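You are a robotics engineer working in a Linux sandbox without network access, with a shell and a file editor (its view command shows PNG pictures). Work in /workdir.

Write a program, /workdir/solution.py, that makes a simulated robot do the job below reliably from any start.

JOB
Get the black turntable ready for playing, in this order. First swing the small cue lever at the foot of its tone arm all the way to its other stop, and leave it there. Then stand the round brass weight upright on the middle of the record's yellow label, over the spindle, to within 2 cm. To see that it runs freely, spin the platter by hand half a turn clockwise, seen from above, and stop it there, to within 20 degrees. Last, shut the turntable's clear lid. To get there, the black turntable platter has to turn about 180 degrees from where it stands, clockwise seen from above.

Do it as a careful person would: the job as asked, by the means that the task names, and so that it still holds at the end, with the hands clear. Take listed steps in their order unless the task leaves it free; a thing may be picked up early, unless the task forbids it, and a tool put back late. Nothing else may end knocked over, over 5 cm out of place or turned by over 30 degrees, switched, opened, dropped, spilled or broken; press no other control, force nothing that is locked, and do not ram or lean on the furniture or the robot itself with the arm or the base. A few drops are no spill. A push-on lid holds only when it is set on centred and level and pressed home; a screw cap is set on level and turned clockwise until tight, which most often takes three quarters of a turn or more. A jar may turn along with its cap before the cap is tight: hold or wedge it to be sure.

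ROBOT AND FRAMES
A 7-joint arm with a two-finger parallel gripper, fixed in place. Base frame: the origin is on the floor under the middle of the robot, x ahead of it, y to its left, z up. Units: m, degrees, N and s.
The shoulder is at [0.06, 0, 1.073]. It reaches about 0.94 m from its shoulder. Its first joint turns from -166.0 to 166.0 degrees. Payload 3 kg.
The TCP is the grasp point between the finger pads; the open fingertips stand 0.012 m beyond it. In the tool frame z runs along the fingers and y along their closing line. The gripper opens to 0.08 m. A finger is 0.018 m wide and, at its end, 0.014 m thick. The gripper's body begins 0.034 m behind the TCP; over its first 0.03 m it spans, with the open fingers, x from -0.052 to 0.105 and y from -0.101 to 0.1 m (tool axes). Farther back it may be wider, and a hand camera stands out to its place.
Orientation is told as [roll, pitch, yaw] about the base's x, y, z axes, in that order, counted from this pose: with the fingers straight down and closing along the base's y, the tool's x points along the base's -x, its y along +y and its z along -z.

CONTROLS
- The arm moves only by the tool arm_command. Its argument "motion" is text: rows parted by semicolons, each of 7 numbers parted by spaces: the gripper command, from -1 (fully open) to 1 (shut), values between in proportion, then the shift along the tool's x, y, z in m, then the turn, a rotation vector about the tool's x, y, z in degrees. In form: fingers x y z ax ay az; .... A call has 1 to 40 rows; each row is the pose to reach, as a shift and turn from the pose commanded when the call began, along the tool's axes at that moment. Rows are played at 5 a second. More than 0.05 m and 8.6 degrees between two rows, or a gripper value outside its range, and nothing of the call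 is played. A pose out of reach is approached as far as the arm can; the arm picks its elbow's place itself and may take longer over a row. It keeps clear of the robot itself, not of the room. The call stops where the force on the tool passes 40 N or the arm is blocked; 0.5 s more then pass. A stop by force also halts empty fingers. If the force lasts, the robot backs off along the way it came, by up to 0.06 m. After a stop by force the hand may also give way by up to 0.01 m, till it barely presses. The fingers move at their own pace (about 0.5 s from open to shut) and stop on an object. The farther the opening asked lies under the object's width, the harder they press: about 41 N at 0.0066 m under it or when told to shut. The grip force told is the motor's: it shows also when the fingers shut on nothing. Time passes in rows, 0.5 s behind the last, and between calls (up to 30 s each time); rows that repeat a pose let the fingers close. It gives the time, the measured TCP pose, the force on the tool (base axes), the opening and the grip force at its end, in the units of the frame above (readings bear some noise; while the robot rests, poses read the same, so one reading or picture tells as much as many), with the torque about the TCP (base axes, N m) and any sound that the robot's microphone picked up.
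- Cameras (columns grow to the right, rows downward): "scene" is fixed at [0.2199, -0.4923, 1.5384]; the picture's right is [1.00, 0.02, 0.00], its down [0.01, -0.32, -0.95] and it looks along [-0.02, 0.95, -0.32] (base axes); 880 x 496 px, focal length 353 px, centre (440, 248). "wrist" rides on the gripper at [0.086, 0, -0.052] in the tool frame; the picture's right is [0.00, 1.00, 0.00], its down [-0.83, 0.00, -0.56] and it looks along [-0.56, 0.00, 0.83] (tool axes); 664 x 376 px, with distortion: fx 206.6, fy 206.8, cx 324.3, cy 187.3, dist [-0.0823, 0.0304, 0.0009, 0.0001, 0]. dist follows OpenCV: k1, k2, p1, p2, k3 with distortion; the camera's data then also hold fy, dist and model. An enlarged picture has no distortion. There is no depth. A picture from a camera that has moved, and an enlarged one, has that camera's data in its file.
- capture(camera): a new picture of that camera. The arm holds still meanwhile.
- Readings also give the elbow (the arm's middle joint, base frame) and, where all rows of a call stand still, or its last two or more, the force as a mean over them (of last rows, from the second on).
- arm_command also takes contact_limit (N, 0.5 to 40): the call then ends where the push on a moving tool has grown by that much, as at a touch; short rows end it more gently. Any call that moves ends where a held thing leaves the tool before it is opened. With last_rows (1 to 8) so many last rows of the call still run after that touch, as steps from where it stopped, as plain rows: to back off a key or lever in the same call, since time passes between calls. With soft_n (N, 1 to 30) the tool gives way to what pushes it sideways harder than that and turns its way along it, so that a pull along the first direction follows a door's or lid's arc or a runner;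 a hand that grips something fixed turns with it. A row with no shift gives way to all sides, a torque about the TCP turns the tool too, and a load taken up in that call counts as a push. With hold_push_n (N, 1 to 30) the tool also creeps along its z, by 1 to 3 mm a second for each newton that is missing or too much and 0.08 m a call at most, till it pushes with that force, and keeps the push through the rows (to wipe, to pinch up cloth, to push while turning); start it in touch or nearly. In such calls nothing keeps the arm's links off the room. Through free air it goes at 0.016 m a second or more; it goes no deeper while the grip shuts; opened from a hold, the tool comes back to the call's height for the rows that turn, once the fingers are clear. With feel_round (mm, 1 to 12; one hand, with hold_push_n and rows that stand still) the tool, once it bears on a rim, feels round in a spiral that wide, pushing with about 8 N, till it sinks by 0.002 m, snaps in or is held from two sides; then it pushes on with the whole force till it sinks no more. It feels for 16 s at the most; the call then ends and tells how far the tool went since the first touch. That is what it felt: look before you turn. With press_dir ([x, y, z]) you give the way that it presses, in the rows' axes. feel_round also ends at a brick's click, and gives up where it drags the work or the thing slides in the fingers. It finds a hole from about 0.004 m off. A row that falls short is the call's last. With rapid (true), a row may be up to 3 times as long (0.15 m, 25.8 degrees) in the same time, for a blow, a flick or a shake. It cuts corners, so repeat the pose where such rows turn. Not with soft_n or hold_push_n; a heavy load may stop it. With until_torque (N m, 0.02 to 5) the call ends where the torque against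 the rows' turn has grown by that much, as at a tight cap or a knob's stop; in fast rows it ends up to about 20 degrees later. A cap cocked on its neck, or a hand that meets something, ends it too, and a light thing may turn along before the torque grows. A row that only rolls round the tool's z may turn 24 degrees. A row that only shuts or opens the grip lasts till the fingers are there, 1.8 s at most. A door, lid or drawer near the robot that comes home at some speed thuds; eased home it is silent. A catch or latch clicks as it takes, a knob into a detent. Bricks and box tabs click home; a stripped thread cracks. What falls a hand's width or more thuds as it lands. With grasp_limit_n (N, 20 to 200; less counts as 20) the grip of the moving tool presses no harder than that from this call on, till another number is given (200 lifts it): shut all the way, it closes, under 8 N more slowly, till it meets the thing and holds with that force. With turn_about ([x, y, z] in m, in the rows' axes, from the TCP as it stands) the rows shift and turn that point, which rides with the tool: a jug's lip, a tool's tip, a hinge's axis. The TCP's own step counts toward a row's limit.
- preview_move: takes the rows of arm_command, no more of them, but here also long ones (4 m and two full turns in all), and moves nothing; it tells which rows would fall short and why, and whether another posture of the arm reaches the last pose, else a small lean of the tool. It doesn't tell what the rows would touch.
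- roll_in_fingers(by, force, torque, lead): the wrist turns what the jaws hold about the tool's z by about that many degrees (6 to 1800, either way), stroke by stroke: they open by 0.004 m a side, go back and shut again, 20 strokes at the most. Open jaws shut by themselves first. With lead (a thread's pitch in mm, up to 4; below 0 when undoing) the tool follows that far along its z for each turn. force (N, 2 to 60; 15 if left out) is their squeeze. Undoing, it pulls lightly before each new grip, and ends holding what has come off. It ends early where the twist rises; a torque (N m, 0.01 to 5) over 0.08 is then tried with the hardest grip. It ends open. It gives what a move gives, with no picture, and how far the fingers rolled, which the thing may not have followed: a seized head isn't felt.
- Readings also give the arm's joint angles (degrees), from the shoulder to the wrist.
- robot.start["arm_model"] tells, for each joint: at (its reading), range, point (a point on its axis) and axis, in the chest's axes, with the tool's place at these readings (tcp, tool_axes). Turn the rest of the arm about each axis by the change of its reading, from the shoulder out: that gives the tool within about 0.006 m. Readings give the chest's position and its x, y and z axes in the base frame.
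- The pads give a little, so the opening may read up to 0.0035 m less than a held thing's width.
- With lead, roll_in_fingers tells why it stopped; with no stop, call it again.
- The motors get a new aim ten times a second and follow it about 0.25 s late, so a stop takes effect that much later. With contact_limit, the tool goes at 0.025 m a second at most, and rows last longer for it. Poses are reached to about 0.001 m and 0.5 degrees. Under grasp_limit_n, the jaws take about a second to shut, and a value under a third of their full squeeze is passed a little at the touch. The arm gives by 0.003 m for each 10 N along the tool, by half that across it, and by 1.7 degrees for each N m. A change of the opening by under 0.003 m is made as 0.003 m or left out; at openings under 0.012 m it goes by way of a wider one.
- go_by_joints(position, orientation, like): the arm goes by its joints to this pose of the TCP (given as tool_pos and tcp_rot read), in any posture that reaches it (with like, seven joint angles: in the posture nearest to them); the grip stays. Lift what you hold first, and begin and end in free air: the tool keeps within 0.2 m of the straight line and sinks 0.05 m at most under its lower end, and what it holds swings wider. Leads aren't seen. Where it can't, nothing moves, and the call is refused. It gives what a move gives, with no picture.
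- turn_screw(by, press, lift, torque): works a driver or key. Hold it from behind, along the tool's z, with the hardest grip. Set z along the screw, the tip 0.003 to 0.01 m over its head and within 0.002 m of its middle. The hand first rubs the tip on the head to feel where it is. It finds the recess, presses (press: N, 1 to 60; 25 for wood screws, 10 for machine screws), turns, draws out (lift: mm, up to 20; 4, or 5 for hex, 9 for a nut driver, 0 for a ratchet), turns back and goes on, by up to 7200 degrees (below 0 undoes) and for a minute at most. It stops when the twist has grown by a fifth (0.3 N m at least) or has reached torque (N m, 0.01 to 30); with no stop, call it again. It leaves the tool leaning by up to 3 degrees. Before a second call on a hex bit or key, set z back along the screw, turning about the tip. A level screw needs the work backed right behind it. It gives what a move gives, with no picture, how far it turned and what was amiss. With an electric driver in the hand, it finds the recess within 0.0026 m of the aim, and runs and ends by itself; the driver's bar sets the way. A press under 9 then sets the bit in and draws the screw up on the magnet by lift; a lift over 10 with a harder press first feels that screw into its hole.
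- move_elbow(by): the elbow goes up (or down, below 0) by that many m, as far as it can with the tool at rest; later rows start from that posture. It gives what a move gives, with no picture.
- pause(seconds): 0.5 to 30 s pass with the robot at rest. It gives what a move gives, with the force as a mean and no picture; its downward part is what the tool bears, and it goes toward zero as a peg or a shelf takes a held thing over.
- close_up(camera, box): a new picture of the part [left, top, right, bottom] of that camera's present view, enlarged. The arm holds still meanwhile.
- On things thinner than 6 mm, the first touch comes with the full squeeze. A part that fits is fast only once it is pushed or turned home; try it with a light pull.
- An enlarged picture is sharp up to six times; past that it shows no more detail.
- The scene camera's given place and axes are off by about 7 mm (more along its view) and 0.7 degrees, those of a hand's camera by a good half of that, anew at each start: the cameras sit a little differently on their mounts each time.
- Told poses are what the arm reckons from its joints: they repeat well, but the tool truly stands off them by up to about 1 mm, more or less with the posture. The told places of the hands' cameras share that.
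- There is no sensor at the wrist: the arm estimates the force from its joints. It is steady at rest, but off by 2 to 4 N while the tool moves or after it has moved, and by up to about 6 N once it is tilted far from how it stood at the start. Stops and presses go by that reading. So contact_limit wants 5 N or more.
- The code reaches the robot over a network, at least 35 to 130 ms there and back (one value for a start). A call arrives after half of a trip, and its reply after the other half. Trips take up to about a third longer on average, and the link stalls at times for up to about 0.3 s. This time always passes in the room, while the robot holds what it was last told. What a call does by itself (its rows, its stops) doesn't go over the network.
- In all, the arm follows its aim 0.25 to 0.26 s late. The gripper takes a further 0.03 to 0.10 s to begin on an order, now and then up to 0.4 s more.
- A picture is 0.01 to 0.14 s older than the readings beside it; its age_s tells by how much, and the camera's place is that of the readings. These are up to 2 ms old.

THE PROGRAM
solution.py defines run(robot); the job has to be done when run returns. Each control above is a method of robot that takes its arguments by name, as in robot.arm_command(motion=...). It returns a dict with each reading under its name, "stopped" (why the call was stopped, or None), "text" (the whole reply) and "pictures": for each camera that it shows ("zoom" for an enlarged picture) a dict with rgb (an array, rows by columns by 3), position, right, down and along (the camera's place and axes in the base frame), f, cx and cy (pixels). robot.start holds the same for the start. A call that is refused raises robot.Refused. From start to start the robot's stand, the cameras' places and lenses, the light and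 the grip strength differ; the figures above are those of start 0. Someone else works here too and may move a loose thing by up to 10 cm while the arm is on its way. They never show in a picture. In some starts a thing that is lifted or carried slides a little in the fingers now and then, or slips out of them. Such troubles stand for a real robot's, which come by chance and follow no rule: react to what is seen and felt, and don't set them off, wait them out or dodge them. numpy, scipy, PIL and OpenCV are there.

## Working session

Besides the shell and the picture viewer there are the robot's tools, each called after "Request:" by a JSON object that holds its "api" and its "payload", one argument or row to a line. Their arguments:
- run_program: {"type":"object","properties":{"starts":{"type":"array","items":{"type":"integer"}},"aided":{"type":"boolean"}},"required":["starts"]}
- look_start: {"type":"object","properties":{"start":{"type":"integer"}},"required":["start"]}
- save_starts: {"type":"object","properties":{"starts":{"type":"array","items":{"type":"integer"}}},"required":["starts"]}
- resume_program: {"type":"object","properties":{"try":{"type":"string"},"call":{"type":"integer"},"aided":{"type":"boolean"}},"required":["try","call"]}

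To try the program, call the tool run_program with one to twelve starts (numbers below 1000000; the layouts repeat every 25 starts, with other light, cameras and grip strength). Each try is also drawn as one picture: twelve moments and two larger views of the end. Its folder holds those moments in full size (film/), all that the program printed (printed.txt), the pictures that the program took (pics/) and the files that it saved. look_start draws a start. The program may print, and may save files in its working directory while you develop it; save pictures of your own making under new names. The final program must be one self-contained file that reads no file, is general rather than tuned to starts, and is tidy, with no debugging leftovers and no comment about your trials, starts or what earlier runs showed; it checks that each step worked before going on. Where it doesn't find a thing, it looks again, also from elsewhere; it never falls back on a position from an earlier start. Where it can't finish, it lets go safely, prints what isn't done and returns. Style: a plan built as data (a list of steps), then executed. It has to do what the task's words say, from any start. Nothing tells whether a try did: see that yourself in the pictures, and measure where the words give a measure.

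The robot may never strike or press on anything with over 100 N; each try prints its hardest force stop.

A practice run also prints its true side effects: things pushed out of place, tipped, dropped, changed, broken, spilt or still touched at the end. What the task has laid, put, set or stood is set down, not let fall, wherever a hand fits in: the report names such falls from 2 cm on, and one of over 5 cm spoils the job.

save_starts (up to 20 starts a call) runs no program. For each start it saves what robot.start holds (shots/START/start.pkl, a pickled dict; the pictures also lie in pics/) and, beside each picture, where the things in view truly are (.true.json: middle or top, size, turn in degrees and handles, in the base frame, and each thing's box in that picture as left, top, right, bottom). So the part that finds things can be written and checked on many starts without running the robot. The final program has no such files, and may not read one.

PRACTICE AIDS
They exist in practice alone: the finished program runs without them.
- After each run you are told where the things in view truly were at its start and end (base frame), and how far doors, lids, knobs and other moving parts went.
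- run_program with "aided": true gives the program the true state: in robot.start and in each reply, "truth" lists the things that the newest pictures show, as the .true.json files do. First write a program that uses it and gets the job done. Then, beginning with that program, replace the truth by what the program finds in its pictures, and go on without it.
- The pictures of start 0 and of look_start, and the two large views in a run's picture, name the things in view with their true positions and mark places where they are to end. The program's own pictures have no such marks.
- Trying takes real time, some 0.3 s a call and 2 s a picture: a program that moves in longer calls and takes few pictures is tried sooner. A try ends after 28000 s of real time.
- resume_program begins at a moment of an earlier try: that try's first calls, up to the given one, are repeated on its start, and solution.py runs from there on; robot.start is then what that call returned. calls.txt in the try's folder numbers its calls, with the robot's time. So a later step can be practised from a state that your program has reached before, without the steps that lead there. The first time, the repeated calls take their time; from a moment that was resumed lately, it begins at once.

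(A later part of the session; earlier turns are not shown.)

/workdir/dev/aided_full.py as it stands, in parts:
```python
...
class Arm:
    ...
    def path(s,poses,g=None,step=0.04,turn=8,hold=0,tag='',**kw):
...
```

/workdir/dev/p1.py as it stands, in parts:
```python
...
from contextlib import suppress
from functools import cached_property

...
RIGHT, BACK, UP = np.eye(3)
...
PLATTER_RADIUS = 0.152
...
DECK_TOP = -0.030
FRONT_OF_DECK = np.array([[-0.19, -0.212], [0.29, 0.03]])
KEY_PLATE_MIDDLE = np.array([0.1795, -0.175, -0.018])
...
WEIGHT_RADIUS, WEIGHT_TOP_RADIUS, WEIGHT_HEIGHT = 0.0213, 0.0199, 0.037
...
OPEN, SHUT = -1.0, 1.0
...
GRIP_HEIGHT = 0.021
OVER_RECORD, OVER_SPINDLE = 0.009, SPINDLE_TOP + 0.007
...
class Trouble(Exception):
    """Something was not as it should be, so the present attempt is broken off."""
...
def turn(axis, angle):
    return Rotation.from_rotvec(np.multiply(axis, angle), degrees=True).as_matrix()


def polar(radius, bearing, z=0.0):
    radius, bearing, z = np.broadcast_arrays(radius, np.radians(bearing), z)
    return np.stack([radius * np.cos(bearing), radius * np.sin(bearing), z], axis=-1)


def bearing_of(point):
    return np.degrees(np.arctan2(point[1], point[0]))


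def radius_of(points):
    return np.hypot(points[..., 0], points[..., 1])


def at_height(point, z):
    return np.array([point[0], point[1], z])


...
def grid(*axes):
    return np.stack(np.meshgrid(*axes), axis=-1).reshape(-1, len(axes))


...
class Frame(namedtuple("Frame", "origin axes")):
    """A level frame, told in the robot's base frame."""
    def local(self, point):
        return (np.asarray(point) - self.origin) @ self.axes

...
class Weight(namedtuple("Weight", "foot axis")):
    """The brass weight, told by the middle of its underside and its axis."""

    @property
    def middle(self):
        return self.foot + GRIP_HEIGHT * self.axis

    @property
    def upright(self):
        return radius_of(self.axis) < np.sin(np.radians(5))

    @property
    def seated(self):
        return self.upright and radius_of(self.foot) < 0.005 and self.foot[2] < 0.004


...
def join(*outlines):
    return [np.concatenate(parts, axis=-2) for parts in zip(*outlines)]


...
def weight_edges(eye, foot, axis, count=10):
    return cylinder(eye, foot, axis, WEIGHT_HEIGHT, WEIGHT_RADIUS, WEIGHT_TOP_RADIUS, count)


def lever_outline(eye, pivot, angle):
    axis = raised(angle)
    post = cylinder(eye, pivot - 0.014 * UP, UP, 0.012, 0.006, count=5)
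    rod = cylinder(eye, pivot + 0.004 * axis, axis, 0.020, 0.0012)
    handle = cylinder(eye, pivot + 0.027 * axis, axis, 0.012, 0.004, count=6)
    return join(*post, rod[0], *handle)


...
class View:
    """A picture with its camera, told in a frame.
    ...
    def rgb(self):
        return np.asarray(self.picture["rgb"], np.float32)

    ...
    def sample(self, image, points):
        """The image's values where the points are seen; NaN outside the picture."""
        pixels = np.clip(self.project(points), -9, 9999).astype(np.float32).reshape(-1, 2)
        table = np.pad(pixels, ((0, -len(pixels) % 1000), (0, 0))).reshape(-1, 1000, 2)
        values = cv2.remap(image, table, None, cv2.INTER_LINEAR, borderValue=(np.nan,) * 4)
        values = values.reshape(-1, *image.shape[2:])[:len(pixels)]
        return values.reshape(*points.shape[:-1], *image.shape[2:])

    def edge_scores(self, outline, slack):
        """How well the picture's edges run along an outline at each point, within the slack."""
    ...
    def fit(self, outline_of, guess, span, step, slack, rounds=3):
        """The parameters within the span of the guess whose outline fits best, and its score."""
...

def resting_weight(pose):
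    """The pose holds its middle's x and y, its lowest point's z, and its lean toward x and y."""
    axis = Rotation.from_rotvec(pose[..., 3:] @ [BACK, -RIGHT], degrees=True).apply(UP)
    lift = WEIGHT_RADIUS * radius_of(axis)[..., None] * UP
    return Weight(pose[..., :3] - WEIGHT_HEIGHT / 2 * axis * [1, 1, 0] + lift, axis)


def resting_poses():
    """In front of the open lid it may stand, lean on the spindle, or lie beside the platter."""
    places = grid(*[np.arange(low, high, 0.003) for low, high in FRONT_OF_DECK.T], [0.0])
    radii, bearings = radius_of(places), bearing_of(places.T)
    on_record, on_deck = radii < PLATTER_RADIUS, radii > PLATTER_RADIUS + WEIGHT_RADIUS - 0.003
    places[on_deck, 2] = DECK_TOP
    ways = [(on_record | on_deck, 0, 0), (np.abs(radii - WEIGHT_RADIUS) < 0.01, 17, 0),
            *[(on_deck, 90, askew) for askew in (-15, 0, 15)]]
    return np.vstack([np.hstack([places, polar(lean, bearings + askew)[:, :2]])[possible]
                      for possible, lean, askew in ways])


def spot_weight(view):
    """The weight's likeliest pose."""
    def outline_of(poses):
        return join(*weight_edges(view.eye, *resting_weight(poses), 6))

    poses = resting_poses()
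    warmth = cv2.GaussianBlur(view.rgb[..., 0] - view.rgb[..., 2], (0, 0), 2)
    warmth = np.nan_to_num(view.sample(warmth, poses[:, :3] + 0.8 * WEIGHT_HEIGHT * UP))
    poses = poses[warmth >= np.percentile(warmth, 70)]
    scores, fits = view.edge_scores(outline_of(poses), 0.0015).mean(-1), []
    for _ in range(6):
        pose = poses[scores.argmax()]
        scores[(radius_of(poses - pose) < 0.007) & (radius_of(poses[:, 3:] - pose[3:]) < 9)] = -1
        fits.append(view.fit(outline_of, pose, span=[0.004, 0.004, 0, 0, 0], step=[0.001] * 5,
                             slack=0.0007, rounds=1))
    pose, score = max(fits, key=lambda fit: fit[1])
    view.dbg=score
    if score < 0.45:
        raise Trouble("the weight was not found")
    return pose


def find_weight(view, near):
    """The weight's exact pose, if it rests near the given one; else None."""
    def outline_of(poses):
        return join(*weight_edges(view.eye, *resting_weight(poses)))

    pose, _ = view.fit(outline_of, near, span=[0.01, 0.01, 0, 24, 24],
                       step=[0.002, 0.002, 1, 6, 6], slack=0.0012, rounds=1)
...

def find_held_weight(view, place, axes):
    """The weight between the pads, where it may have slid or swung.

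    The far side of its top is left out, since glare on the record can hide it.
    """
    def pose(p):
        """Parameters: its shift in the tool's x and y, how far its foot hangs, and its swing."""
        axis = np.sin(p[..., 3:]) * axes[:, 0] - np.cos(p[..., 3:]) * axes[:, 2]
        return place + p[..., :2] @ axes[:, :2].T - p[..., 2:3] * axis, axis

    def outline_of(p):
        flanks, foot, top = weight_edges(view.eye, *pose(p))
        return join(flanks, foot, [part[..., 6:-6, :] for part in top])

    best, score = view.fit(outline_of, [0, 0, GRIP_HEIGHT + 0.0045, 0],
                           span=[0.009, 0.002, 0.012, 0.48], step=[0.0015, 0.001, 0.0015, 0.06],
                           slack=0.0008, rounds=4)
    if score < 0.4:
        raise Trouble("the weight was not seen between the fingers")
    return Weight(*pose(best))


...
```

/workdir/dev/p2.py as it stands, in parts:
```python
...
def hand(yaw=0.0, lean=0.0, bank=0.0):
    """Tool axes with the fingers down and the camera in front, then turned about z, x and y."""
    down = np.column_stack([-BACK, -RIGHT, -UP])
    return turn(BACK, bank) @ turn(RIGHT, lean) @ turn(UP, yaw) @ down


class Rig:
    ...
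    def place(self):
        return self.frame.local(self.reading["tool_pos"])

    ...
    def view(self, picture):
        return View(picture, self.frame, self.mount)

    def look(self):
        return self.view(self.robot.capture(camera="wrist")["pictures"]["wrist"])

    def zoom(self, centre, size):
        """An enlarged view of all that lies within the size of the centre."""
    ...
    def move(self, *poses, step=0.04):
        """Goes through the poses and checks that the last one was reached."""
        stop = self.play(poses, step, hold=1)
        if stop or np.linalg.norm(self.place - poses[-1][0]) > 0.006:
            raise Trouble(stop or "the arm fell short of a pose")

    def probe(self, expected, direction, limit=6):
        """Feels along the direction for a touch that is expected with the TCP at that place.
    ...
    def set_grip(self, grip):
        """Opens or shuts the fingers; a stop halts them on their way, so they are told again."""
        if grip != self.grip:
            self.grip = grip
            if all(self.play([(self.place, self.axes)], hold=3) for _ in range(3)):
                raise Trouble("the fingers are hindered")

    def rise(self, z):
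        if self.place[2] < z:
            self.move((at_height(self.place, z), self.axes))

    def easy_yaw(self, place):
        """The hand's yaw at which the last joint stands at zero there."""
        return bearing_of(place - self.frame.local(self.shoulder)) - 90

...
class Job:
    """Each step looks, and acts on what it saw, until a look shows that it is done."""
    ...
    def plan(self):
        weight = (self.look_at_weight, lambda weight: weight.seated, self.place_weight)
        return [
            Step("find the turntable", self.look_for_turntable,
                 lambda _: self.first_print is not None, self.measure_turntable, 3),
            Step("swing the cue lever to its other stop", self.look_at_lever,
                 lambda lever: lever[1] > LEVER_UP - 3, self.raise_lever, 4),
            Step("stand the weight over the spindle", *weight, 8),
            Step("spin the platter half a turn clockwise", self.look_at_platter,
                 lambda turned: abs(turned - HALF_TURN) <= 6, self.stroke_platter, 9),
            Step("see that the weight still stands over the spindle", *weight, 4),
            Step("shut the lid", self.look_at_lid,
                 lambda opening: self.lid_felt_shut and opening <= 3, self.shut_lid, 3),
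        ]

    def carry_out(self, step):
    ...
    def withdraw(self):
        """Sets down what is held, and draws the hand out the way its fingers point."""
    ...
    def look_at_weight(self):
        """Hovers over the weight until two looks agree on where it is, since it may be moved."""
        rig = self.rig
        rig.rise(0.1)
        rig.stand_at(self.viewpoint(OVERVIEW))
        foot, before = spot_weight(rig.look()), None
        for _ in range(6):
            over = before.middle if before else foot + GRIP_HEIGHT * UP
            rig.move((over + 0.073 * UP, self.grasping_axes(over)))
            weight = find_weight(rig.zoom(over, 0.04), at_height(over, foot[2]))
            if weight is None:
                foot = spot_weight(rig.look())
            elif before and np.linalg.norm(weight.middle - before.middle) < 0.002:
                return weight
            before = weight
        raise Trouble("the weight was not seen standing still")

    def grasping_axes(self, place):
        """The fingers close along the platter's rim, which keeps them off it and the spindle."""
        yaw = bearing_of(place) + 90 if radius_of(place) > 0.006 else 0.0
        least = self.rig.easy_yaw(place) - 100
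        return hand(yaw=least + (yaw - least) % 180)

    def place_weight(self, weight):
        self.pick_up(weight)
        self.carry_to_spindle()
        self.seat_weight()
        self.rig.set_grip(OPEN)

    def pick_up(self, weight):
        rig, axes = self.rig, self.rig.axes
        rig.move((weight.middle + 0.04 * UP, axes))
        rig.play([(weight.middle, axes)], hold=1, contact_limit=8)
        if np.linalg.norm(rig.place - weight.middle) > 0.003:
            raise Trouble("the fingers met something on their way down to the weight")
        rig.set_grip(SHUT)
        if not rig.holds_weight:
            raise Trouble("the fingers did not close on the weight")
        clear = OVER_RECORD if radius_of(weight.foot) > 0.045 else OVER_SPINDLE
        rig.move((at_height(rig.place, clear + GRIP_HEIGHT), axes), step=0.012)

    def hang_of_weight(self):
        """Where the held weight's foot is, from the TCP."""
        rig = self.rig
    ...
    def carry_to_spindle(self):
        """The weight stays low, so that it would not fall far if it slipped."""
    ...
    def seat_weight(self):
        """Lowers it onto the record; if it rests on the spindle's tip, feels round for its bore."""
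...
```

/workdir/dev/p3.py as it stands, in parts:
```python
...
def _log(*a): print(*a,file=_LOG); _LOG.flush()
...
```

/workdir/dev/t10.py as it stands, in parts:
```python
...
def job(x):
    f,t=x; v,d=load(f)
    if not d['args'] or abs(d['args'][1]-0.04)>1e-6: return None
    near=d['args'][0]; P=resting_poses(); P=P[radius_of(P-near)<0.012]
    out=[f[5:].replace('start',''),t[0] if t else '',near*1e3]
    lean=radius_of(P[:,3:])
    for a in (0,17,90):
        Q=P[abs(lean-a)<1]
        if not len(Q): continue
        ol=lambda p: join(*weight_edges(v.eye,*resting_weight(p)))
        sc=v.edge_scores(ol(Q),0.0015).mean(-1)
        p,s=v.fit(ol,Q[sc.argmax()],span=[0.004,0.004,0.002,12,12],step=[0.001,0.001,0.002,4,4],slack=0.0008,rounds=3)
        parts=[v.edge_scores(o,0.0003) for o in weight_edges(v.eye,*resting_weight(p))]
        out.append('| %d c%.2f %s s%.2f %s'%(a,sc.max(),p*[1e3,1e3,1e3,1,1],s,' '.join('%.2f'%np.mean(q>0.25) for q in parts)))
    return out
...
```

```bash
cd /workdir && sed -i 's/radius_of(P-near)/radius_of(P[:,:3]-near)/' dev/t10.py && python dev/t10.py runs/024_start* runs/025_start* | sed 's/  */ /g; s/\. / /g; s/\.\]/]/g; s/\.0,/,/g' | cut -c1-200
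```

```text
024_0/p11.pkl [-130 -176 -9] | 0 c1.04 [-132 -175 -30 0 0] s1.31 1.00 1.00 0.97 | 90 c0.63 [-133 -176 -33 -64 -64] s0.47 0.50 1.00 0.27
024_0/p12.pkl [-132 -175 -9] | 0 c1.06 [-132 -175 -30 0 0] s1.33 1.00 1.00 0.97 | 90 c0.63 [-133 -176 -34 -66 -61] s0.44 0.50 1.00 0.27
024_1/p11.pkl [-130 -175 -9] | 0 c1.02 [-132 -175 -30 0 0] s1.56 1.00 1.00 0.97 | 90 c0.67 [-134 -175 -33 -67 -62] s0.60 0.60 1.00 0.33
024_1/p12.pkl [-132 -175 -8] | 0 c1.02 [-132 -175 -30 0 0] s1.59 1.00 1.00 0.97 | 90 c0.68 [-134 -174 -34 -70 -53] s0.57 0.60 1.00 0.43
024_1/p14.pkl [-16, -19, 24.0] [ 28 -22 21] | 0 c0.23 [ 16 -25 -2 -11 -7] s0.38 0.10 0.40 0.47 | 17 c0.13 [34 -8 -1 16 -7] s0.72 0.70 0.40 0.47
024_1/p16.pkl [-16, -19, 24.0] [-179 -37 -9] | 0 c0.10 [-180 -30 -27 0 12] s0.31 0.45 0.20 0.30 | 90 c0.09 [-168 -31 -32 -76 -3] s0.35 0.20 0.20 0.50
024_1/p19.pkl [-16, -19, 24.0] [ 29 -21 21] | 0 c0.18 [ 20 -25 2 -12 -9] s0.41 0.10 0.40 0.50 | 17 c0.06 [ 25 -28 -2 25 -11] s1.03 1.00 1.00 0.00
024_1/p21.pkl [-16, -19, 24.0] [-17 -21 21] | 0 c0.73 [-15 -20 -0 -9 -10] s1.67 1.00 1.00 0.93 | 17 c0.89 [-18 -25 0 -15 -21] s1.22 1.00 1.00 0.43
024_1/p22.pkl [-16, -19, 24.0] [-16 -21 25] | 0 c0.76 [-15 -20 -0 -9 -10] s1.73 1.00 1.00 1.00 | 17 c0.98 [-15 -20 -0 -9 -10] s1.73 1.00 1.00 1.00
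024_1/p24.pkl [-16, -19, 24.0] [194 22 -9] | 0 c0.07 [195 15 -30 8 -9] s0.17 0.10 0.00 0.30 | 90 c0.29 [192 14 -30 70 -2] s0.37 0.10 0.00 0.63
024_1/p26.pkl [-16, -19, 24.0] [287 -67 -9] | 0 c0.04 [273 -58 -33 18 -12] s0.13 0.00 0.00 0.23 | 90 c0.03 [273 -59 -32 73 -30] s0.23 0.00 0.00 0.33
024_1/p28.pkl [-16, -19, 24.0] [ 186 -161 -9] | 0 c0.01 [ 178 -167 -30 8 -13] s0.50 0.50 0.40 0.20 | 90 c0.13 [ 188 -175 -32 77 -24] s0.31 0.40 0.00 0.50
024_1/p31.pkl [-16, -19, 24.0] [ 27 -23 21] | 0 c0.23 [ 16 -26 -3 -14 -8] s0.38 0.10 0.40 0.43 | 17 c0.12 [ 20 -31 -2 1 -25] s0.64 0.70 0.30 0.47
024_1/p33.pkl [-16, -19, 24.0] [-168 -18 -9] | 0 c0.00 [-165 -25 -33 -1 3] s0.22 0.05 0.00 0.33 | 90 c0.03 [-170 -28 -32 -105 -25] s0.30 0.00 0.10 0.50
024_1/p36.pkl [-16, -19, 24.0] [ 28 -22 21] | 0 c0.23 [ 15 -31 -4 -6 -14] s0.53 0.65 0.10 0.40 | 17 c0.15 [ 20 -30 -2 2 -24] s0.67 0.70 0.30 0.47
024_1/p38.pkl [-16, -19, 24.0] [-17 -20 21] | 0 c0.72 [-15 -20 -2 -9 -10] s1.58 1.00 1.00 0.97 | 17 c0.89 [-18 -25 -0 -15 -22] s1.36 1.00 1.00 0.37
024_1/p39.pkl [-16, -19, 24.0] [-16 -21 25] | 0 c0.76 [-15 -20 -0 -9 -10] s1.71 1.00 1.00 1.00 | 17 c0.96 [-15 -20 -0 -10 -10] s1.70 1.00 1.00 1.00
024_1/p42.pkl [-16, -19, 24.0] [-37 -50 21] | 0 c0.84 [-37 -49 0 0 0] s1.47 1.00 1.00 0.97
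024_1/p43.pkl [-16, -19, 24.0] [-37 -49 21] | 0 c0.84 [-37 -49 -0 0 0] s1.47 1.00 0.90 0.93
024_1/p47.pkl [-16, -19, 24.0] [ 0 -1 21] | 0 c0.91 [-0 1 -2 0 -1] s1.75 1.00 0.90 0.97 | 17 c0.27 [ -1 -5 2 -1 -14] s0.88 0.60 0.90 0.67
024_1/p48.pkl [-16, -19, 24.0] [-1 1 20] | 0 c0.91 [-0 1 -1 0 -1] s1.77 1.00 0.90 0.97 | 17 c-0.08 [-1 5 -4 0 -4] s0.59 0.85 0.30 0.43
024_1/p50.pkl [-16, -19, 24.0] [ 0 0 21] | 0 c0.91 [-0 1 -1 0 -1] s1.78 1.00 0.90 0.97 | 17 c0.27 [ -1 -5 2 -1 -14] s0.87 0.75 0.90 0.63
024_1/p51.pkl [-16, -19, 24.0] [-0 0 20] | 0 c0.90 [-0 1 -1 0 -1] s1.77 1.00 0.80 0.97 | 17 c0.27 [ -1 -8 4 0 -18] s0.86 0.80 1.00 0.50
024_1/p55.pkl [-11, -13, 25.0] [-19 -23 21] | 0 c0.46 [-11 -14 -0 -12 -13] s1.47 1.00 1.00 0.70 | 17 c0.72 [-11 -14 -0 -11 -14] s1.47 1.00 1.00 0.70
024_1/p57.pkl [-11, -13, 25.0] [190 7 -9] | 0 c0.10 [178 13 -32 -17 4] s0.11 0.00 0.30 0.00 | 90 c0.20 [189 -2 -30 69 10] s0.23 0.00 0.00 0.37
024_101/p11.pkl [-129 -176 -9] | 0 c1.07 [-131 -176 -30 0 0] s1.57 1.00 1.00 0.97 | 90 c0.68 [-135 -176 -30 -67 -60] s0.56 0.60 1.00 0.43
024_101/p12.pkl [-131 -176 -9] | 0 c1.08 [-131 -176 -30 0 0] s1.60 1.00 1.00 0.97 | 90 c0.70 [-133 -177 -32 -69 -58] s0.50 0.60 1.00 0.33
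024_101/p16.pkl [-14, -16, 24.0] [-19 -22 21] | 0 c0.53 [-13 -15 -0 -10 -12] s1.31 1.00 1.00 0.70 | 17 c0.80 [-17 -20 2 -17 -23] s1.12 1.00 1.00 0.30
024_101/p18.pkl [-14, -16, 24.0] [-10 -12 21] | 0 c0.55 [-13 -15 -0 -10 -12] s1.47 1.00 1.00 0.93 | 17 c0.96 [-13 -16 0 -10 -13] s1.46 1.00 1.00 0.97
024_101/p20.pkl [-14, -16, 24.0] [ 0 -30 21] | 0 c0.50 [-13 -34 4 -5 -17] s0.63 0.70 0.30 0.40 | 17 c0.43 [-10 -23 -0 -3 -33] s1.11 1.00 1.00 0.37
024_101/p22.pkl [-14, -16, 24.0] [-15 -19 21] | 0 c0.56 [-13 -15 -0 -10 -12] s1.41 1.00 1.00 0.80 | 17 c0.88 [-13 -15 -0 -10 -12] s1.42 1.00 1.00 0.83
024_101/p23.pkl [-14, -16, 24.0] [-14 -16 26] | 0 c0.59 [-13 -15 -0 -11 -12] s1.49 1.00 1.00 0.93 | 17 c0.95 [-13 -16 0 -10 -12] s1.48 1.00 1.00 0.93
024_101/p26.pkl [-14, -16, 24.0] [-37 -47 21] | 0 c0.95 [-38 -46 -0 0 0] s1.44 1.00 0.90 0.97
024_101/p27.pkl [-14, -16, 24.0] [-38 -46 20] | 0 c0.93 [-38 -46 -0 0 0] s1.37 1.00 0.90 0.93
024_101/p31.pkl [-14, -16, 24.0] [ 1 -1 21] | 0 c0.90 [-0 1 -1 0 -1] s1.70 1.00 0.90 0.97 | 17 c0.27 [-1 -5 3 2 -6] s0.70 0.55 0.30 0.80
024_101/p32.pkl [-14, -16, 24.0] [-0 -0 21] | 0 c0.91 [-0 1 -0 0 0] s1.68 1.00 0.90 1.00 | 17 c0.27 [ -0 -5 2 0 -14] s0.82 0.60 0.90 0.73
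024_101/p34.pkl [-14, -16, 24.0] [ 0 -1 21] | 0 c0.91 [-0 0 -0 0 -1] s1.73 1.00 0.90 0.97 | 17 c0.28 [ -0 -5 2 0 -14] s0.84 0.55 0.90 0.73
024_101/p35.pkl [-14, -16, 24.0] [-0 0 21] | 0 c0.91 [-0 1 -1 0 -1] s1.71 1.00 0.90 1.00 | 17 c0.28 [ -0 -5 2 -1 -14] s0.81 0.70 0.90 0.70
024_101/p37.pkl [-14, -24, 23.0] [-13 -28 21] | 0 c0.82 [-14 -23 -0 -5 -12] s1.55 1.00 1.00 0.80 | 17 c0.92 [-14 -23 -0 -5 -13] s1.53 1.00 1.00 0.80
024_101/p38.pkl [-14, -24, 23.0] [-14 -23 25] | 0 c0.81 [-14 -22 -0 -5 -12] s1.56 1.00 1.00 0.93 | 17 c0.98 [-14 -22 -0 -4 -12] s1.55 0.95 1.00 0.93
024_101/p41.pkl [-14, -24, 23.0] [-30 -47 21] | 0 c0.88 [-31 -46 0 0 0] s1.43 1.00 1.00 0.97
024_101/p42.pkl [-14, -24, 23.0] [-31 -47 21] | 0 c0.86 [-31 -47 -0 0 0] s1.41 0.95 0.90 0.97
024_101/p46.pkl [-14, -24, 23.0] [ 0 0 21] | 0 c0.90 [-0 1 -1 0 -1] s1.69 1.00 0.90 1.00 | 17 c0.28 [ -0 -6 2 -1 -14] s0.80 0.60 0.90 0.67
024_101/p47.pkl [-14, -24, 23.0] [-0 0 20] | 0 c0.91 [-0 0 -0 0 0] s1.67 1.00 0.90 1.00 | 17 c0.07 [ 3 -13 3 7 -28] s1.06 1.00 1.00 0.17
024_101/p49.pkl [-14, -24, 23.0] [ 1 -1 21] | 0 c0.91 [-0 0 -0 0 -1] s1.68 1.00 0.90 0.97 | 17 c0.26 [-1 -5 3 2 -7] s0.69 0.50 0.30 0.80
024_101/p50.pkl [-14, -24, 23.0] [-0 0 21] | 0 c0.90 [-0 0 -0 -1 -1] s1.64 1.00 0.90 0.97 | 17 c0.28 [ -1 -5 2 -1 -14] s0.79 0.55 0.90 0.70
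024_101/p60.pkl [-10, -12, 25.0] [ -6 -16 21] | 0 c0.50 [ -5 -10 0 -11 -15] s1.52 1.00 0.90 0.77 | 17 c0.76 [ -5 -9 -0 -11 -15] s1.51 1.00 0.90 0.77
024_101/p61.pkl [-10, -12, 25.0] [ -6 -10 27] | 0 c0.53 [ -5 -10 -0 -11 -15] s1.61 0.95 1.00 1.00 | 17 c0.81 [ -4 -6 -2 -9 -29] s1.30 1.00 1.00 0.60
024_101/p62.pkl [-10, -12, 25.0] [-2 -5 23] | 0 c0.56 [ -5 -9 -0 -11 -15] s1.64 1.00 1.00 1.00 | 17 c0.83 [ -5 -9 -0 -11 -15] s1.64 1.00 1.00 1.00
024_101/p63.pkl [-10, -12, 25.0] [ -5 -10 26] | 0 c0.56 [ -5 -9 -0 -11 -15] s1.54 0.90 0.90 1.00 | 17 c0.80 [ -6 -5 -0 -7 -31] s1.42 1.00 1.00 0.83
024_101/p64.pkl [-10, -12, 25.0] [-4 -5 24] | 0 c0.52 [ -5 -10 0 -11 -15] s1.60 1.00 1.00 1.00 | 17 c0.87 [ -5 -10 0 -11 -15] s1.60 1.00 1.00 1.00
024_101/p65.pkl [-10, -12, 25.0] [-2 -6 22] | 0 c0.59 [ -5 -9 -0 -11 -15] s1.56 1.00 1.00 1.00 | 17 c0.76 [ -7 -8 2 -2 -29] s1.34 1.00 1.00 0.80
024_2/p11.pkl [-130 -176 -9] | 0 c1.00 [-132 -175 -30 0 0] s1.65 1.00 1.00 0.97 | 90 c0.68 [-134 -176 -32 -63 -64] s0.58 0.60 1.00 0.27
024_2/p12.pkl [-132 -175 -9] | 0 c0.99 [-132 -176 -30 0 0] s1.70 1.00 1.00 0.97 | 90 c0.69 [-133 -175 -34 -66 -62] s0.62 0.60 1.00 0.40
025_0/p11.pkl [-130 -176 -9] | 0 c1.03 [-131 -176 -30 0 0] s1.30 1.00 1.00 0.97 | 90 c0.64 [-133 -176 -33 -65 -63] s0.46 0.55 1.00 0.23
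025_0/p12.pkl [-131 -176 -9] | 0 c1.03 [-131 -176 -30 0 0] s1.33 1.00 1.00 0.97 | 90 c0.65 [-133 -176 -34 -65 -62] s0.45 0.55 1.00 0.27
025_0/p16.pkl [-139, -158, -9.0] [-139 -158 -9] | 0 c0.52 [-136 -153 -29 1 -1] s0.41 0.45 0.40 0.47 | 90 c0.68 [-138 -156 -30 -54 -72] s0.90 1.00 0.70 0.97
025_0/p17.pkl [-139, -158, -9.0] [-139 -158 -9] | 0 c0.51 [-136 -153 -32 7 -4] s0.39 0.50 0.50 0.43 | 90 c0.66 [-138 -155 -30 -54 -72] s0.86 1.00 0.60 0.90
025_1/p11.pkl [-130 -175 -9] | 0 c1.02 [-132 -175 -30 0 0] s1.56 1.00 1.00 0.97 | 90 c0.67 [-134 -175 -32 -65 -63] s0.58 0.50 1.00 0.27
025_1/p12.pkl [-133 -175 -8] | 0 c1.03 [-132 -175 -30 0 0] s1.64 1.00 1.00 0.97 | 90 c0.69 [-134 -174 -34 -70 -53] s0.59 0.50 1.00 0.43
025_1/p16.pkl [-124, -163, -8.0] [-124 -163 -8] | 0 c0.53 [-121 -160 -28 3 -2] s0.58 0.60 0.60 0.53 | 90 c0.82 [-122 -162 -30 -54 -72] s1.28 1.00 0.80 1.00
025_1/p17.pkl [-124, -163, -8.0] [-124 -163 -8] | 0 c0.52 [-121 -160 -30 4 -2] s0.61 0.60 0.60 0.57 | 90 c0.81 [-122 -162 -30 -54 -72] s1.32 1.00 0.80 1.00
025_101/p11.pkl [-130 -176 -9] | 0 c1.11 [-132 -176 -30 0 0] s1.54 1.00 1.00 0.97 | 90 c0.67 [-133 -176 -33 -65 -62] s0.52 0.50 1.00 0.27
025_101/p12.pkl [-132 -176 -9] | 0 c1.11 [-132 -176 -30 0 0] s1.58 1.00 1.00 0.97 | 90 c0.68 [-133 -176 -33 -68 -61] s0.52 0.55 1.00 0.33
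025_101/p16.pkl [-122, -160, -9.0] [-122 -160 -9] | 0 c0.52 [-120 -155 -32 8 -2] s0.51 0.55 0.70 0.40 | 90 c0.81 [-121 -158 -30 -51 -74] s1.15 1.00 0.70 1.00
025_101/p17.pkl [-122, -160, -9.0] [-122 -160 -9] | 0 c0.52 [-120 -157 -31 8 -5] s0.49 0.50 0.60 0.43 | 90 c0.80 [-121 -158 -30 -51 -73] s1.08 1.00 0.70 1.00
025_2/p11.pkl [-130 -176 -9] | 0 c1.00 [-132 -175 -30 0 0] s1.68 1.00 1.00 0.97 | 90 c0.67 [-133 -175 -34 -65 -62] s0.61 0.60 1.00 0.40
025_2/p12.pkl [-132 -175 -9] | 0 c1.00 [-132 -175 -30 0 0] s1.71 1.00 1.00 0.97 | 90 c0.68 [-133 -176 -34 -67 -60] s0.61 0.60 1.00 0.37
025_2/p16.pkl [-87, -177, -9.0] [ -87 -177 -9] | 0 c0.39 [ -85 -175 -31 12 -7] s0.55 0.50 0.70 0.37 | 90 c0.57 [ -85 -176 -30 -50 -75] s1.26 1.00 0.50 0.97
025_2/p17.pkl [-87, -177, -9.0] [ -87 -177 -9] | 0 c0.40 [ -85 -174 -32 13 -8] s0.57 0.55 0.70 0.40 | 90 c0.59 [ -86 -176 -30 -49 -75] s1.25 1.00 0.60 0.97
025_5/p11.pkl [-130 -176 -9] | 0 c1.01 [-132 -176 -30 0 0] s1.51 1.00 1.00 0.97 | 90 c0.66 [-136 -176 -28 -72 -55] s0.60 0.75 0.60 0.40
025_5/p12.pkl [-132 -176 -9] | 0 c1.02 [-132 -176 -30 0 0] s1.54 1.00 1.00 0.97 | 90 c0.64 [-134 -176 -34 -67 -55] s0.52 0.40 1.00 0.40
025_5/p16.pkl [-122, -160, -8.0] [-122 -160 -8] | 0 c0.44 [-118 -156 -30 8 -6] s0.46 0.55 0.70 0.40 | 90 c0.77 [-119 -158 -30 -54 -72] s1.12 1.00 0.60 0.97
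025_5/p17.pkl [-122, -160, -8.0] [-122 -160 -8] | 0 c0.43 [-118 -156 -31 10 -6] s0.49 0.55 0.60 0.40 | 90 c0.76 [-119 -157 -30 -55 -71] s1.08 1.00 0.60 0.97
025_6/p11.pkl [-131 -176 -9] | 0 c0.11 [-137 -187 -32 -7 4] s0.13 0.00 0.40 0.13 | 90 c0.13 [-134 -190 -32 -18 -91] s0.19 0.20 0.00 0.27
025_6/p13.pkl [ -75 -174 -9] | 0 c0.86 [ -75 -174 -30 0 0] s1.40 1.00 1.00 0.97 | 90 c0.49 [ -77 -174 -32 -57 -71] s0.42 0.40 0.80 0.40
025_6/p14.pkl [ -75 -174 -8] | 0 c0.87 [ -74 -173 -30 0 0] s1.40 1.00 1.00 0.97 | 90 c0.51 [ -77 -173 -32 -57 -70] s0.44 0.45 0.90 0.37
025_6/p18.pkl [-125, -164, -9.0] [-125 -164 -9] | 0 c0.44 [-121 -160 -32 7 -4] s0.41 0.50 0.50 0.27 | 90 c0.73 [-123 -162 -30 -52 -73] s1.02 1.00 0.40 0.97
025_6/p19.pkl [-125, -164, -9.0] [-125 -164 -9] | 0 c0.42 [-122 -159 -32 10 -6] s0.41 0.55 0.70 0.30 | 90 c0.72 [-122 -161 -30 -53 -72] s0.96 1.00 0.40 1.00
```

```bash
cd /workdir && python - <<'EOF'
s=open('dev/p1.py').read()
a=s.index('def resting_weight(pose):'); b=s.index('def find_held_weight(')
new='''def resting_poses():
    """The poses in which the weight can stand, lean on the spindle, or lie beside the platter."""
    def leaning(lean, askew=0):
        return np.hstack([places, polar(lean, bearing_of(places.T) + askew)[:, :2]])

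    places = grid(*[np.arange(low, high, 0.003) for low, high in FRONT_OF_DECK.T], [0.0])
    radii = radius_of(places)
    on_record, on_deck = radii < PLATTER_RADIUS, radii > PLATTER_RADIUS + WEIGHT_RADIUS - 0.003
    places[on_deck, 2] = DECK_TOP
    return [leaning(0)[on_record | on_deck],
            leaning(17)[np.abs(radii - WEIGHT_RADIUS) < 0.01],
            np.vstack([leaning(90, askew)[on_deck] for askew in (-15, 0, 15)])]


def spot_weight(view):
    """The likeliest place of the weight's middle."""
    outline_of = partial(weight_outline, view.eye, count=6)
    poses = np.vstack(resting_poses())
    warmth = cv2.GaussianBlur(view.rgb[..., 0] - view.rgb[..., 2], (0, 0), 2)
    warmth = np.nan_to_num(view.sample(warmth, poses[:, :3] + 0.8 * WEIGHT_HEIGHT * UP))
    poses = poses[warmth >= np.percentile(warmth, 70)]
    scores, fits = view.edge_scores(outline_of(poses), 0.0015).mean(-1), []
    for _ in range(6):
        pose = poses[scores.argmax()]
        scores[(radius_of(poses - pose) < 0.007) & (radius_of(poses[:, 3:] - pose[3:]) < 9)] = -1
        fits.append(view.fit(outline_of, pose, span=[0.004, 0.004, 0, 0, 0], step=[0.001] * 5,
                             slack=0.0007, rounds=1))
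    pose, score = max(fits, key=lambda fit: fit[1])
    if score < 0.45:
        raise Trouble("the weight was not found")
    return Weight.resting(pose).middle


def find_weight(view, near):
    """The weight that rests near a place, or None."""
    outline_of, fits = partial(weight_outline, view.eye), []
    for poses in resting_poses():
        poses = poses[radius_of(poses[:, :3] - near) < 0.012]
        if len(poses):
            pose = poses[view.edge_scores(outline_of(poses), 0.0015).mean(-1).argmax()]
            fits.append(view.fit(outline_of, pose, span=[0.004, 0.004, 0.002, 12, 12],
                                 step=[0.001, 0.001, 0.002, 4, 4], slack=0.0008))
    pose, _ = max(fits, key=lambda fit: fit[1])
    seen = view.edge_scores(outline_of(pose), 0.0003) > 0.25
    view.dbg = seen.mean(), _
    return Weight.resting(pose) if seen.mean() > 0.78 else None


'''
s=s[:a]+new+s[b:]
s=s.replace("from functools import cached_property","from functools import cached_property, partial")
s=s.replace('''    """The brass weight, told by the middle of its underside and its axis."""

''','''    """The brass weight, told by the middle of its underside and its axis."""

    @classmethod
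    def resting(cls, pose):
        """The pose holds its middle's x and y, its lowest point's z, and its lean in x and y."""
        axis = Rotation.from_rotvec(pose[..., 3:] @ [BACK, -RIGHT], degrees=True).apply(UP)
        lift = WEIGHT_RADIUS * radius_of(axis)[..., None] * UP
        return cls(pose[..., :3] - WEIGHT_HEIGHT / 2 * axis * [1, 1, 0] + lift, axis)

''')
s=s.replace('''    @property
    def seated(self):''','''    @property
    def lying(self):
        return self.axis[2] < 0.5

    @property
    def seated(self):''')
s=s.replace('''def lever_outline(''','''def weight_outline(eye, pose, count=10):
    return join(*weight_edges(eye, *Weight.resting(pose), count))


def lever_outline(''',1)
s=s.replace("FRONT_OF_DECK = np.array([[-0.19, -0.212], [0.29, 0.03]])","FRONT_OF_DECK = np.array([[-0.19, -0.212], [0.29, 0.012]])  # Clear of the open lid.")
open('dev/p1.py','w').write(s)

s=open('dev/p2.py').read()
old=s[s.index("        foot, before = spot_weight(rig.look()), None"):s.index("    def grasping_axes")]
new='''        near, before = spot_weight(rig.look()), None
        for _ in range(6):
            rig.move((near + 0.073 * UP, self.grasping_axes(near)))
            weight = find_weight(rig.zoom(near, 0.048), near)
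            if weight and before and np.linalg.norm(weight.middle - before.middle) < 0.002:
                return weight
            near, before = weight.middle if weight else spot_weight(rig.look()), weight
        raise Trouble("the weight was not seen keeping still")

'''
s=s.replace(old,new)
old=s[s.index("    def place_weight(self, weight):"):s.index("    def pick_up(")]
new='''    def place_weight(self, weight):
        if weight.lying:
            self.stand_weight_up(weight)
        else:
            self.pick_up(weight)
            self.carry_to_spindle()
            self.seat_weight()
        self.rig.set_grip(OPEN)

    def stand_weight_up(self, weight):
        """Tips a fallen weight up and sets it on the record, where it settles on its foot."""
        rig, facing = self.rig, turn(UP, bearing_of(weight.axis) - 90)
        rig.move((rig.place, hand(yaw=rig.easy_yaw(rig.place))),
                 (rig.place, facing @ hand(lean=-45)))
        self.pick_up(weight)
        rig.move((at_height(rig.place, 0.038), facing @ hand(lean=15)),
                 (polar(0.12, bearing_of(rig.place), 0.038), facing @ hand(lean=15)), step=0.02)
        rig.probe(at_height(rig.place, np.hypot(GRIP_HEIGHT, WEIGHT_RADIUS) - 0.001), -UP)

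'''
s=s.replace(old,new)
s=s.replace('*weight, 8),','*weight, 10),')
open('dev/p2.py','w').write(s)
EOF
cat > dev/t11.py <<'EOF'
# offline: old and new weight finders on all saved views of ordinary runs
import sys,glob,pickle,re,time
sys.path.insert(0,'dev')
import p1,p1_v1
from p1 import *
from multiprocessing import Pool
np.set_printoptions(precision=1,suppress=True,linewidth=200)
def load(f,m):
    d=pickle.load(open(f,'rb')); return m.View(d['pic'],m.Frame(*d['frame']),d['mount']),d
def items(run):
    L=open(run+'/log.txt').read().split('\n')
    return [(run+'/p%02d.pkl'%int(a.split()[1]),b) for a,b in zip(L,L[1:]) if a.startswith('pic') and ('spot_weight' in b or 'find_weight' in b)]
def job(x):
    f,old=x; v,d=load(f,p1); nums=[float(z) for z in re.findall(r'-?\d+\.\d*',old)]
    t0=time.process_time()
    if 'spot' in old:
        try: p=spot_weight(v)*1e3
        except Trouble: return 'spot',f,99,0,0,0
        return 'spot',f,np.hypot(*(p[:2]-nums[:2])),0,0,time.process_time()-t0
    w=find_weight(v,d['args'][0])
    if not nums: return 'none',f,0 if w is None else 99,*v.dbg,time.process_time()-t0
    return 'find',f,99 if w is None or not w.upright else np.linalg.norm(w.foot*1e3-nums[:3]),*v.dbg,time.process_time()-t0
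if __name__=='__main__':
    X=[x for r in sys.argv[1:] for x in items(r)]
    with Pool(2) as P: R=P.map(job,X)
    for k in ('spot','find','none'):
        A=np.array([r[2:] for r in R if r[0]==k]); print(k,len(A),np.percentile(A,[0,5,50,95,100],axis=0).T.round(2).tolist())
    for r in R:
        if r[2]>(3 if r[0]=='spot' else 1.5) or r[0]=='none': print(*r[:2],np.round(r[2:],2).tolist())
EOF
time python dev/t11.py runs/013_start* runs/019_start* runs/020_start*
```

```text
spot 97 [[0.0, 0.0, 0.0, 0.0, 0.0], [0.0, 0.0, 0.0, 0.0, 0.0], [0.0, 0.0, 0.0, 0.0, 0.0], [0.22, 0.23, 0.24, 0.27, 0.3]]
find 184 [[0.0, 0.0, 0.15, 0.63, 0.91], [0.95, 0.95, 0.98, 1.0, 1.0], [1.04, 1.18, 1.59, 1.84, 1.93], [0.35, 0.63, 0.68, 0.76, 0.82]]
none 5 [[0.0, 0.0, 0.0, 0.0, 0.0], [0.17, 0.17, 0.22, 0.27, 0.27], [0.21, 0.22, 0.28, 0.33, 0.34], [0.63, 0.63, 0.67, 0.69, 0.7]]
none runs/013_start108/p13.pkl [0.0, 0.17, 0.34, 0.67]
none runs/019_start110/p13.pkl [0.0, 0.22, 0.21, 0.63]
none runs/019_start111/p13.pkl [0.0, 0.17, 0.29, 0.66]
none runs/019_start116/p13.pkl [0.0, 0.27, 0.28, 0.7]
none runs/020_start118/p13.pkl [0.0, 0.27, 0.26, 0.67]
real	1m18.249s
user	2m22.033s
sys	0m10.735s
```

```bash
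cd /workdir && cat > dev/e13.py <<'EOF'

def run(robot):
    job=Job(robot); plan=job.plan(); rig=job.rig
    job.carry_out(plan[0])
    spots=CASES[int(round(robot.start['joint angles'][0]*10))]
    def truth():
        d=robot.capture(camera='wrist'); t=d['truth']; t=t['things'] if isinstance(t,dict) else t
        w=[x for x in t if x['name']=='brass weight']
        return w and (np.round(rig.frame.local(w[0]['centre'])*1e3).astype(int).tolist(),w[0]['tilt'])
    for r,b in spots:
        job.setbacks=0
        try:
            job.pick_up(job.look_at_weight())
            z=OVER_SPINDLE if r<0.04 else OVER_RECORD
            rig.rise(OVER_SPINDLE+GRIP_HEIGHT)
            rig.move((polar(r,b,rig.place[2]),rig.axes),(polar(r,b,z+GRIP_HEIGHT),rig.axes),step=0.02)
        except Trouble as e: print('setup',e)
        job.withdraw() if not rig.holds_weight else (rig.set_grip(OPEN),job.withdraw())
        print('DROP',r,b,truth()); _log('DROP',r,b)
        ok=job.carry_out(plan[2]); print(' ->',ok,truth())
        if not ok: break
CASES={563:[(0.153,233),(0.006,233)],371:[(0.157,233),(0.016,233)],493:[(0.161,233),(0.008,233)],323:[(0.165,233),(0.014,180)]}
_print=print
def print(*a): _log(*a); _print(' '.join(map(str,a))[-110:])
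EOF
cat dev/p1.py dev/p2.py dev/p3.py dev/e13.py > solution.py && python -c "import ast;ast.parse(open('solution.py').read())"
```

```text
(no output)
```

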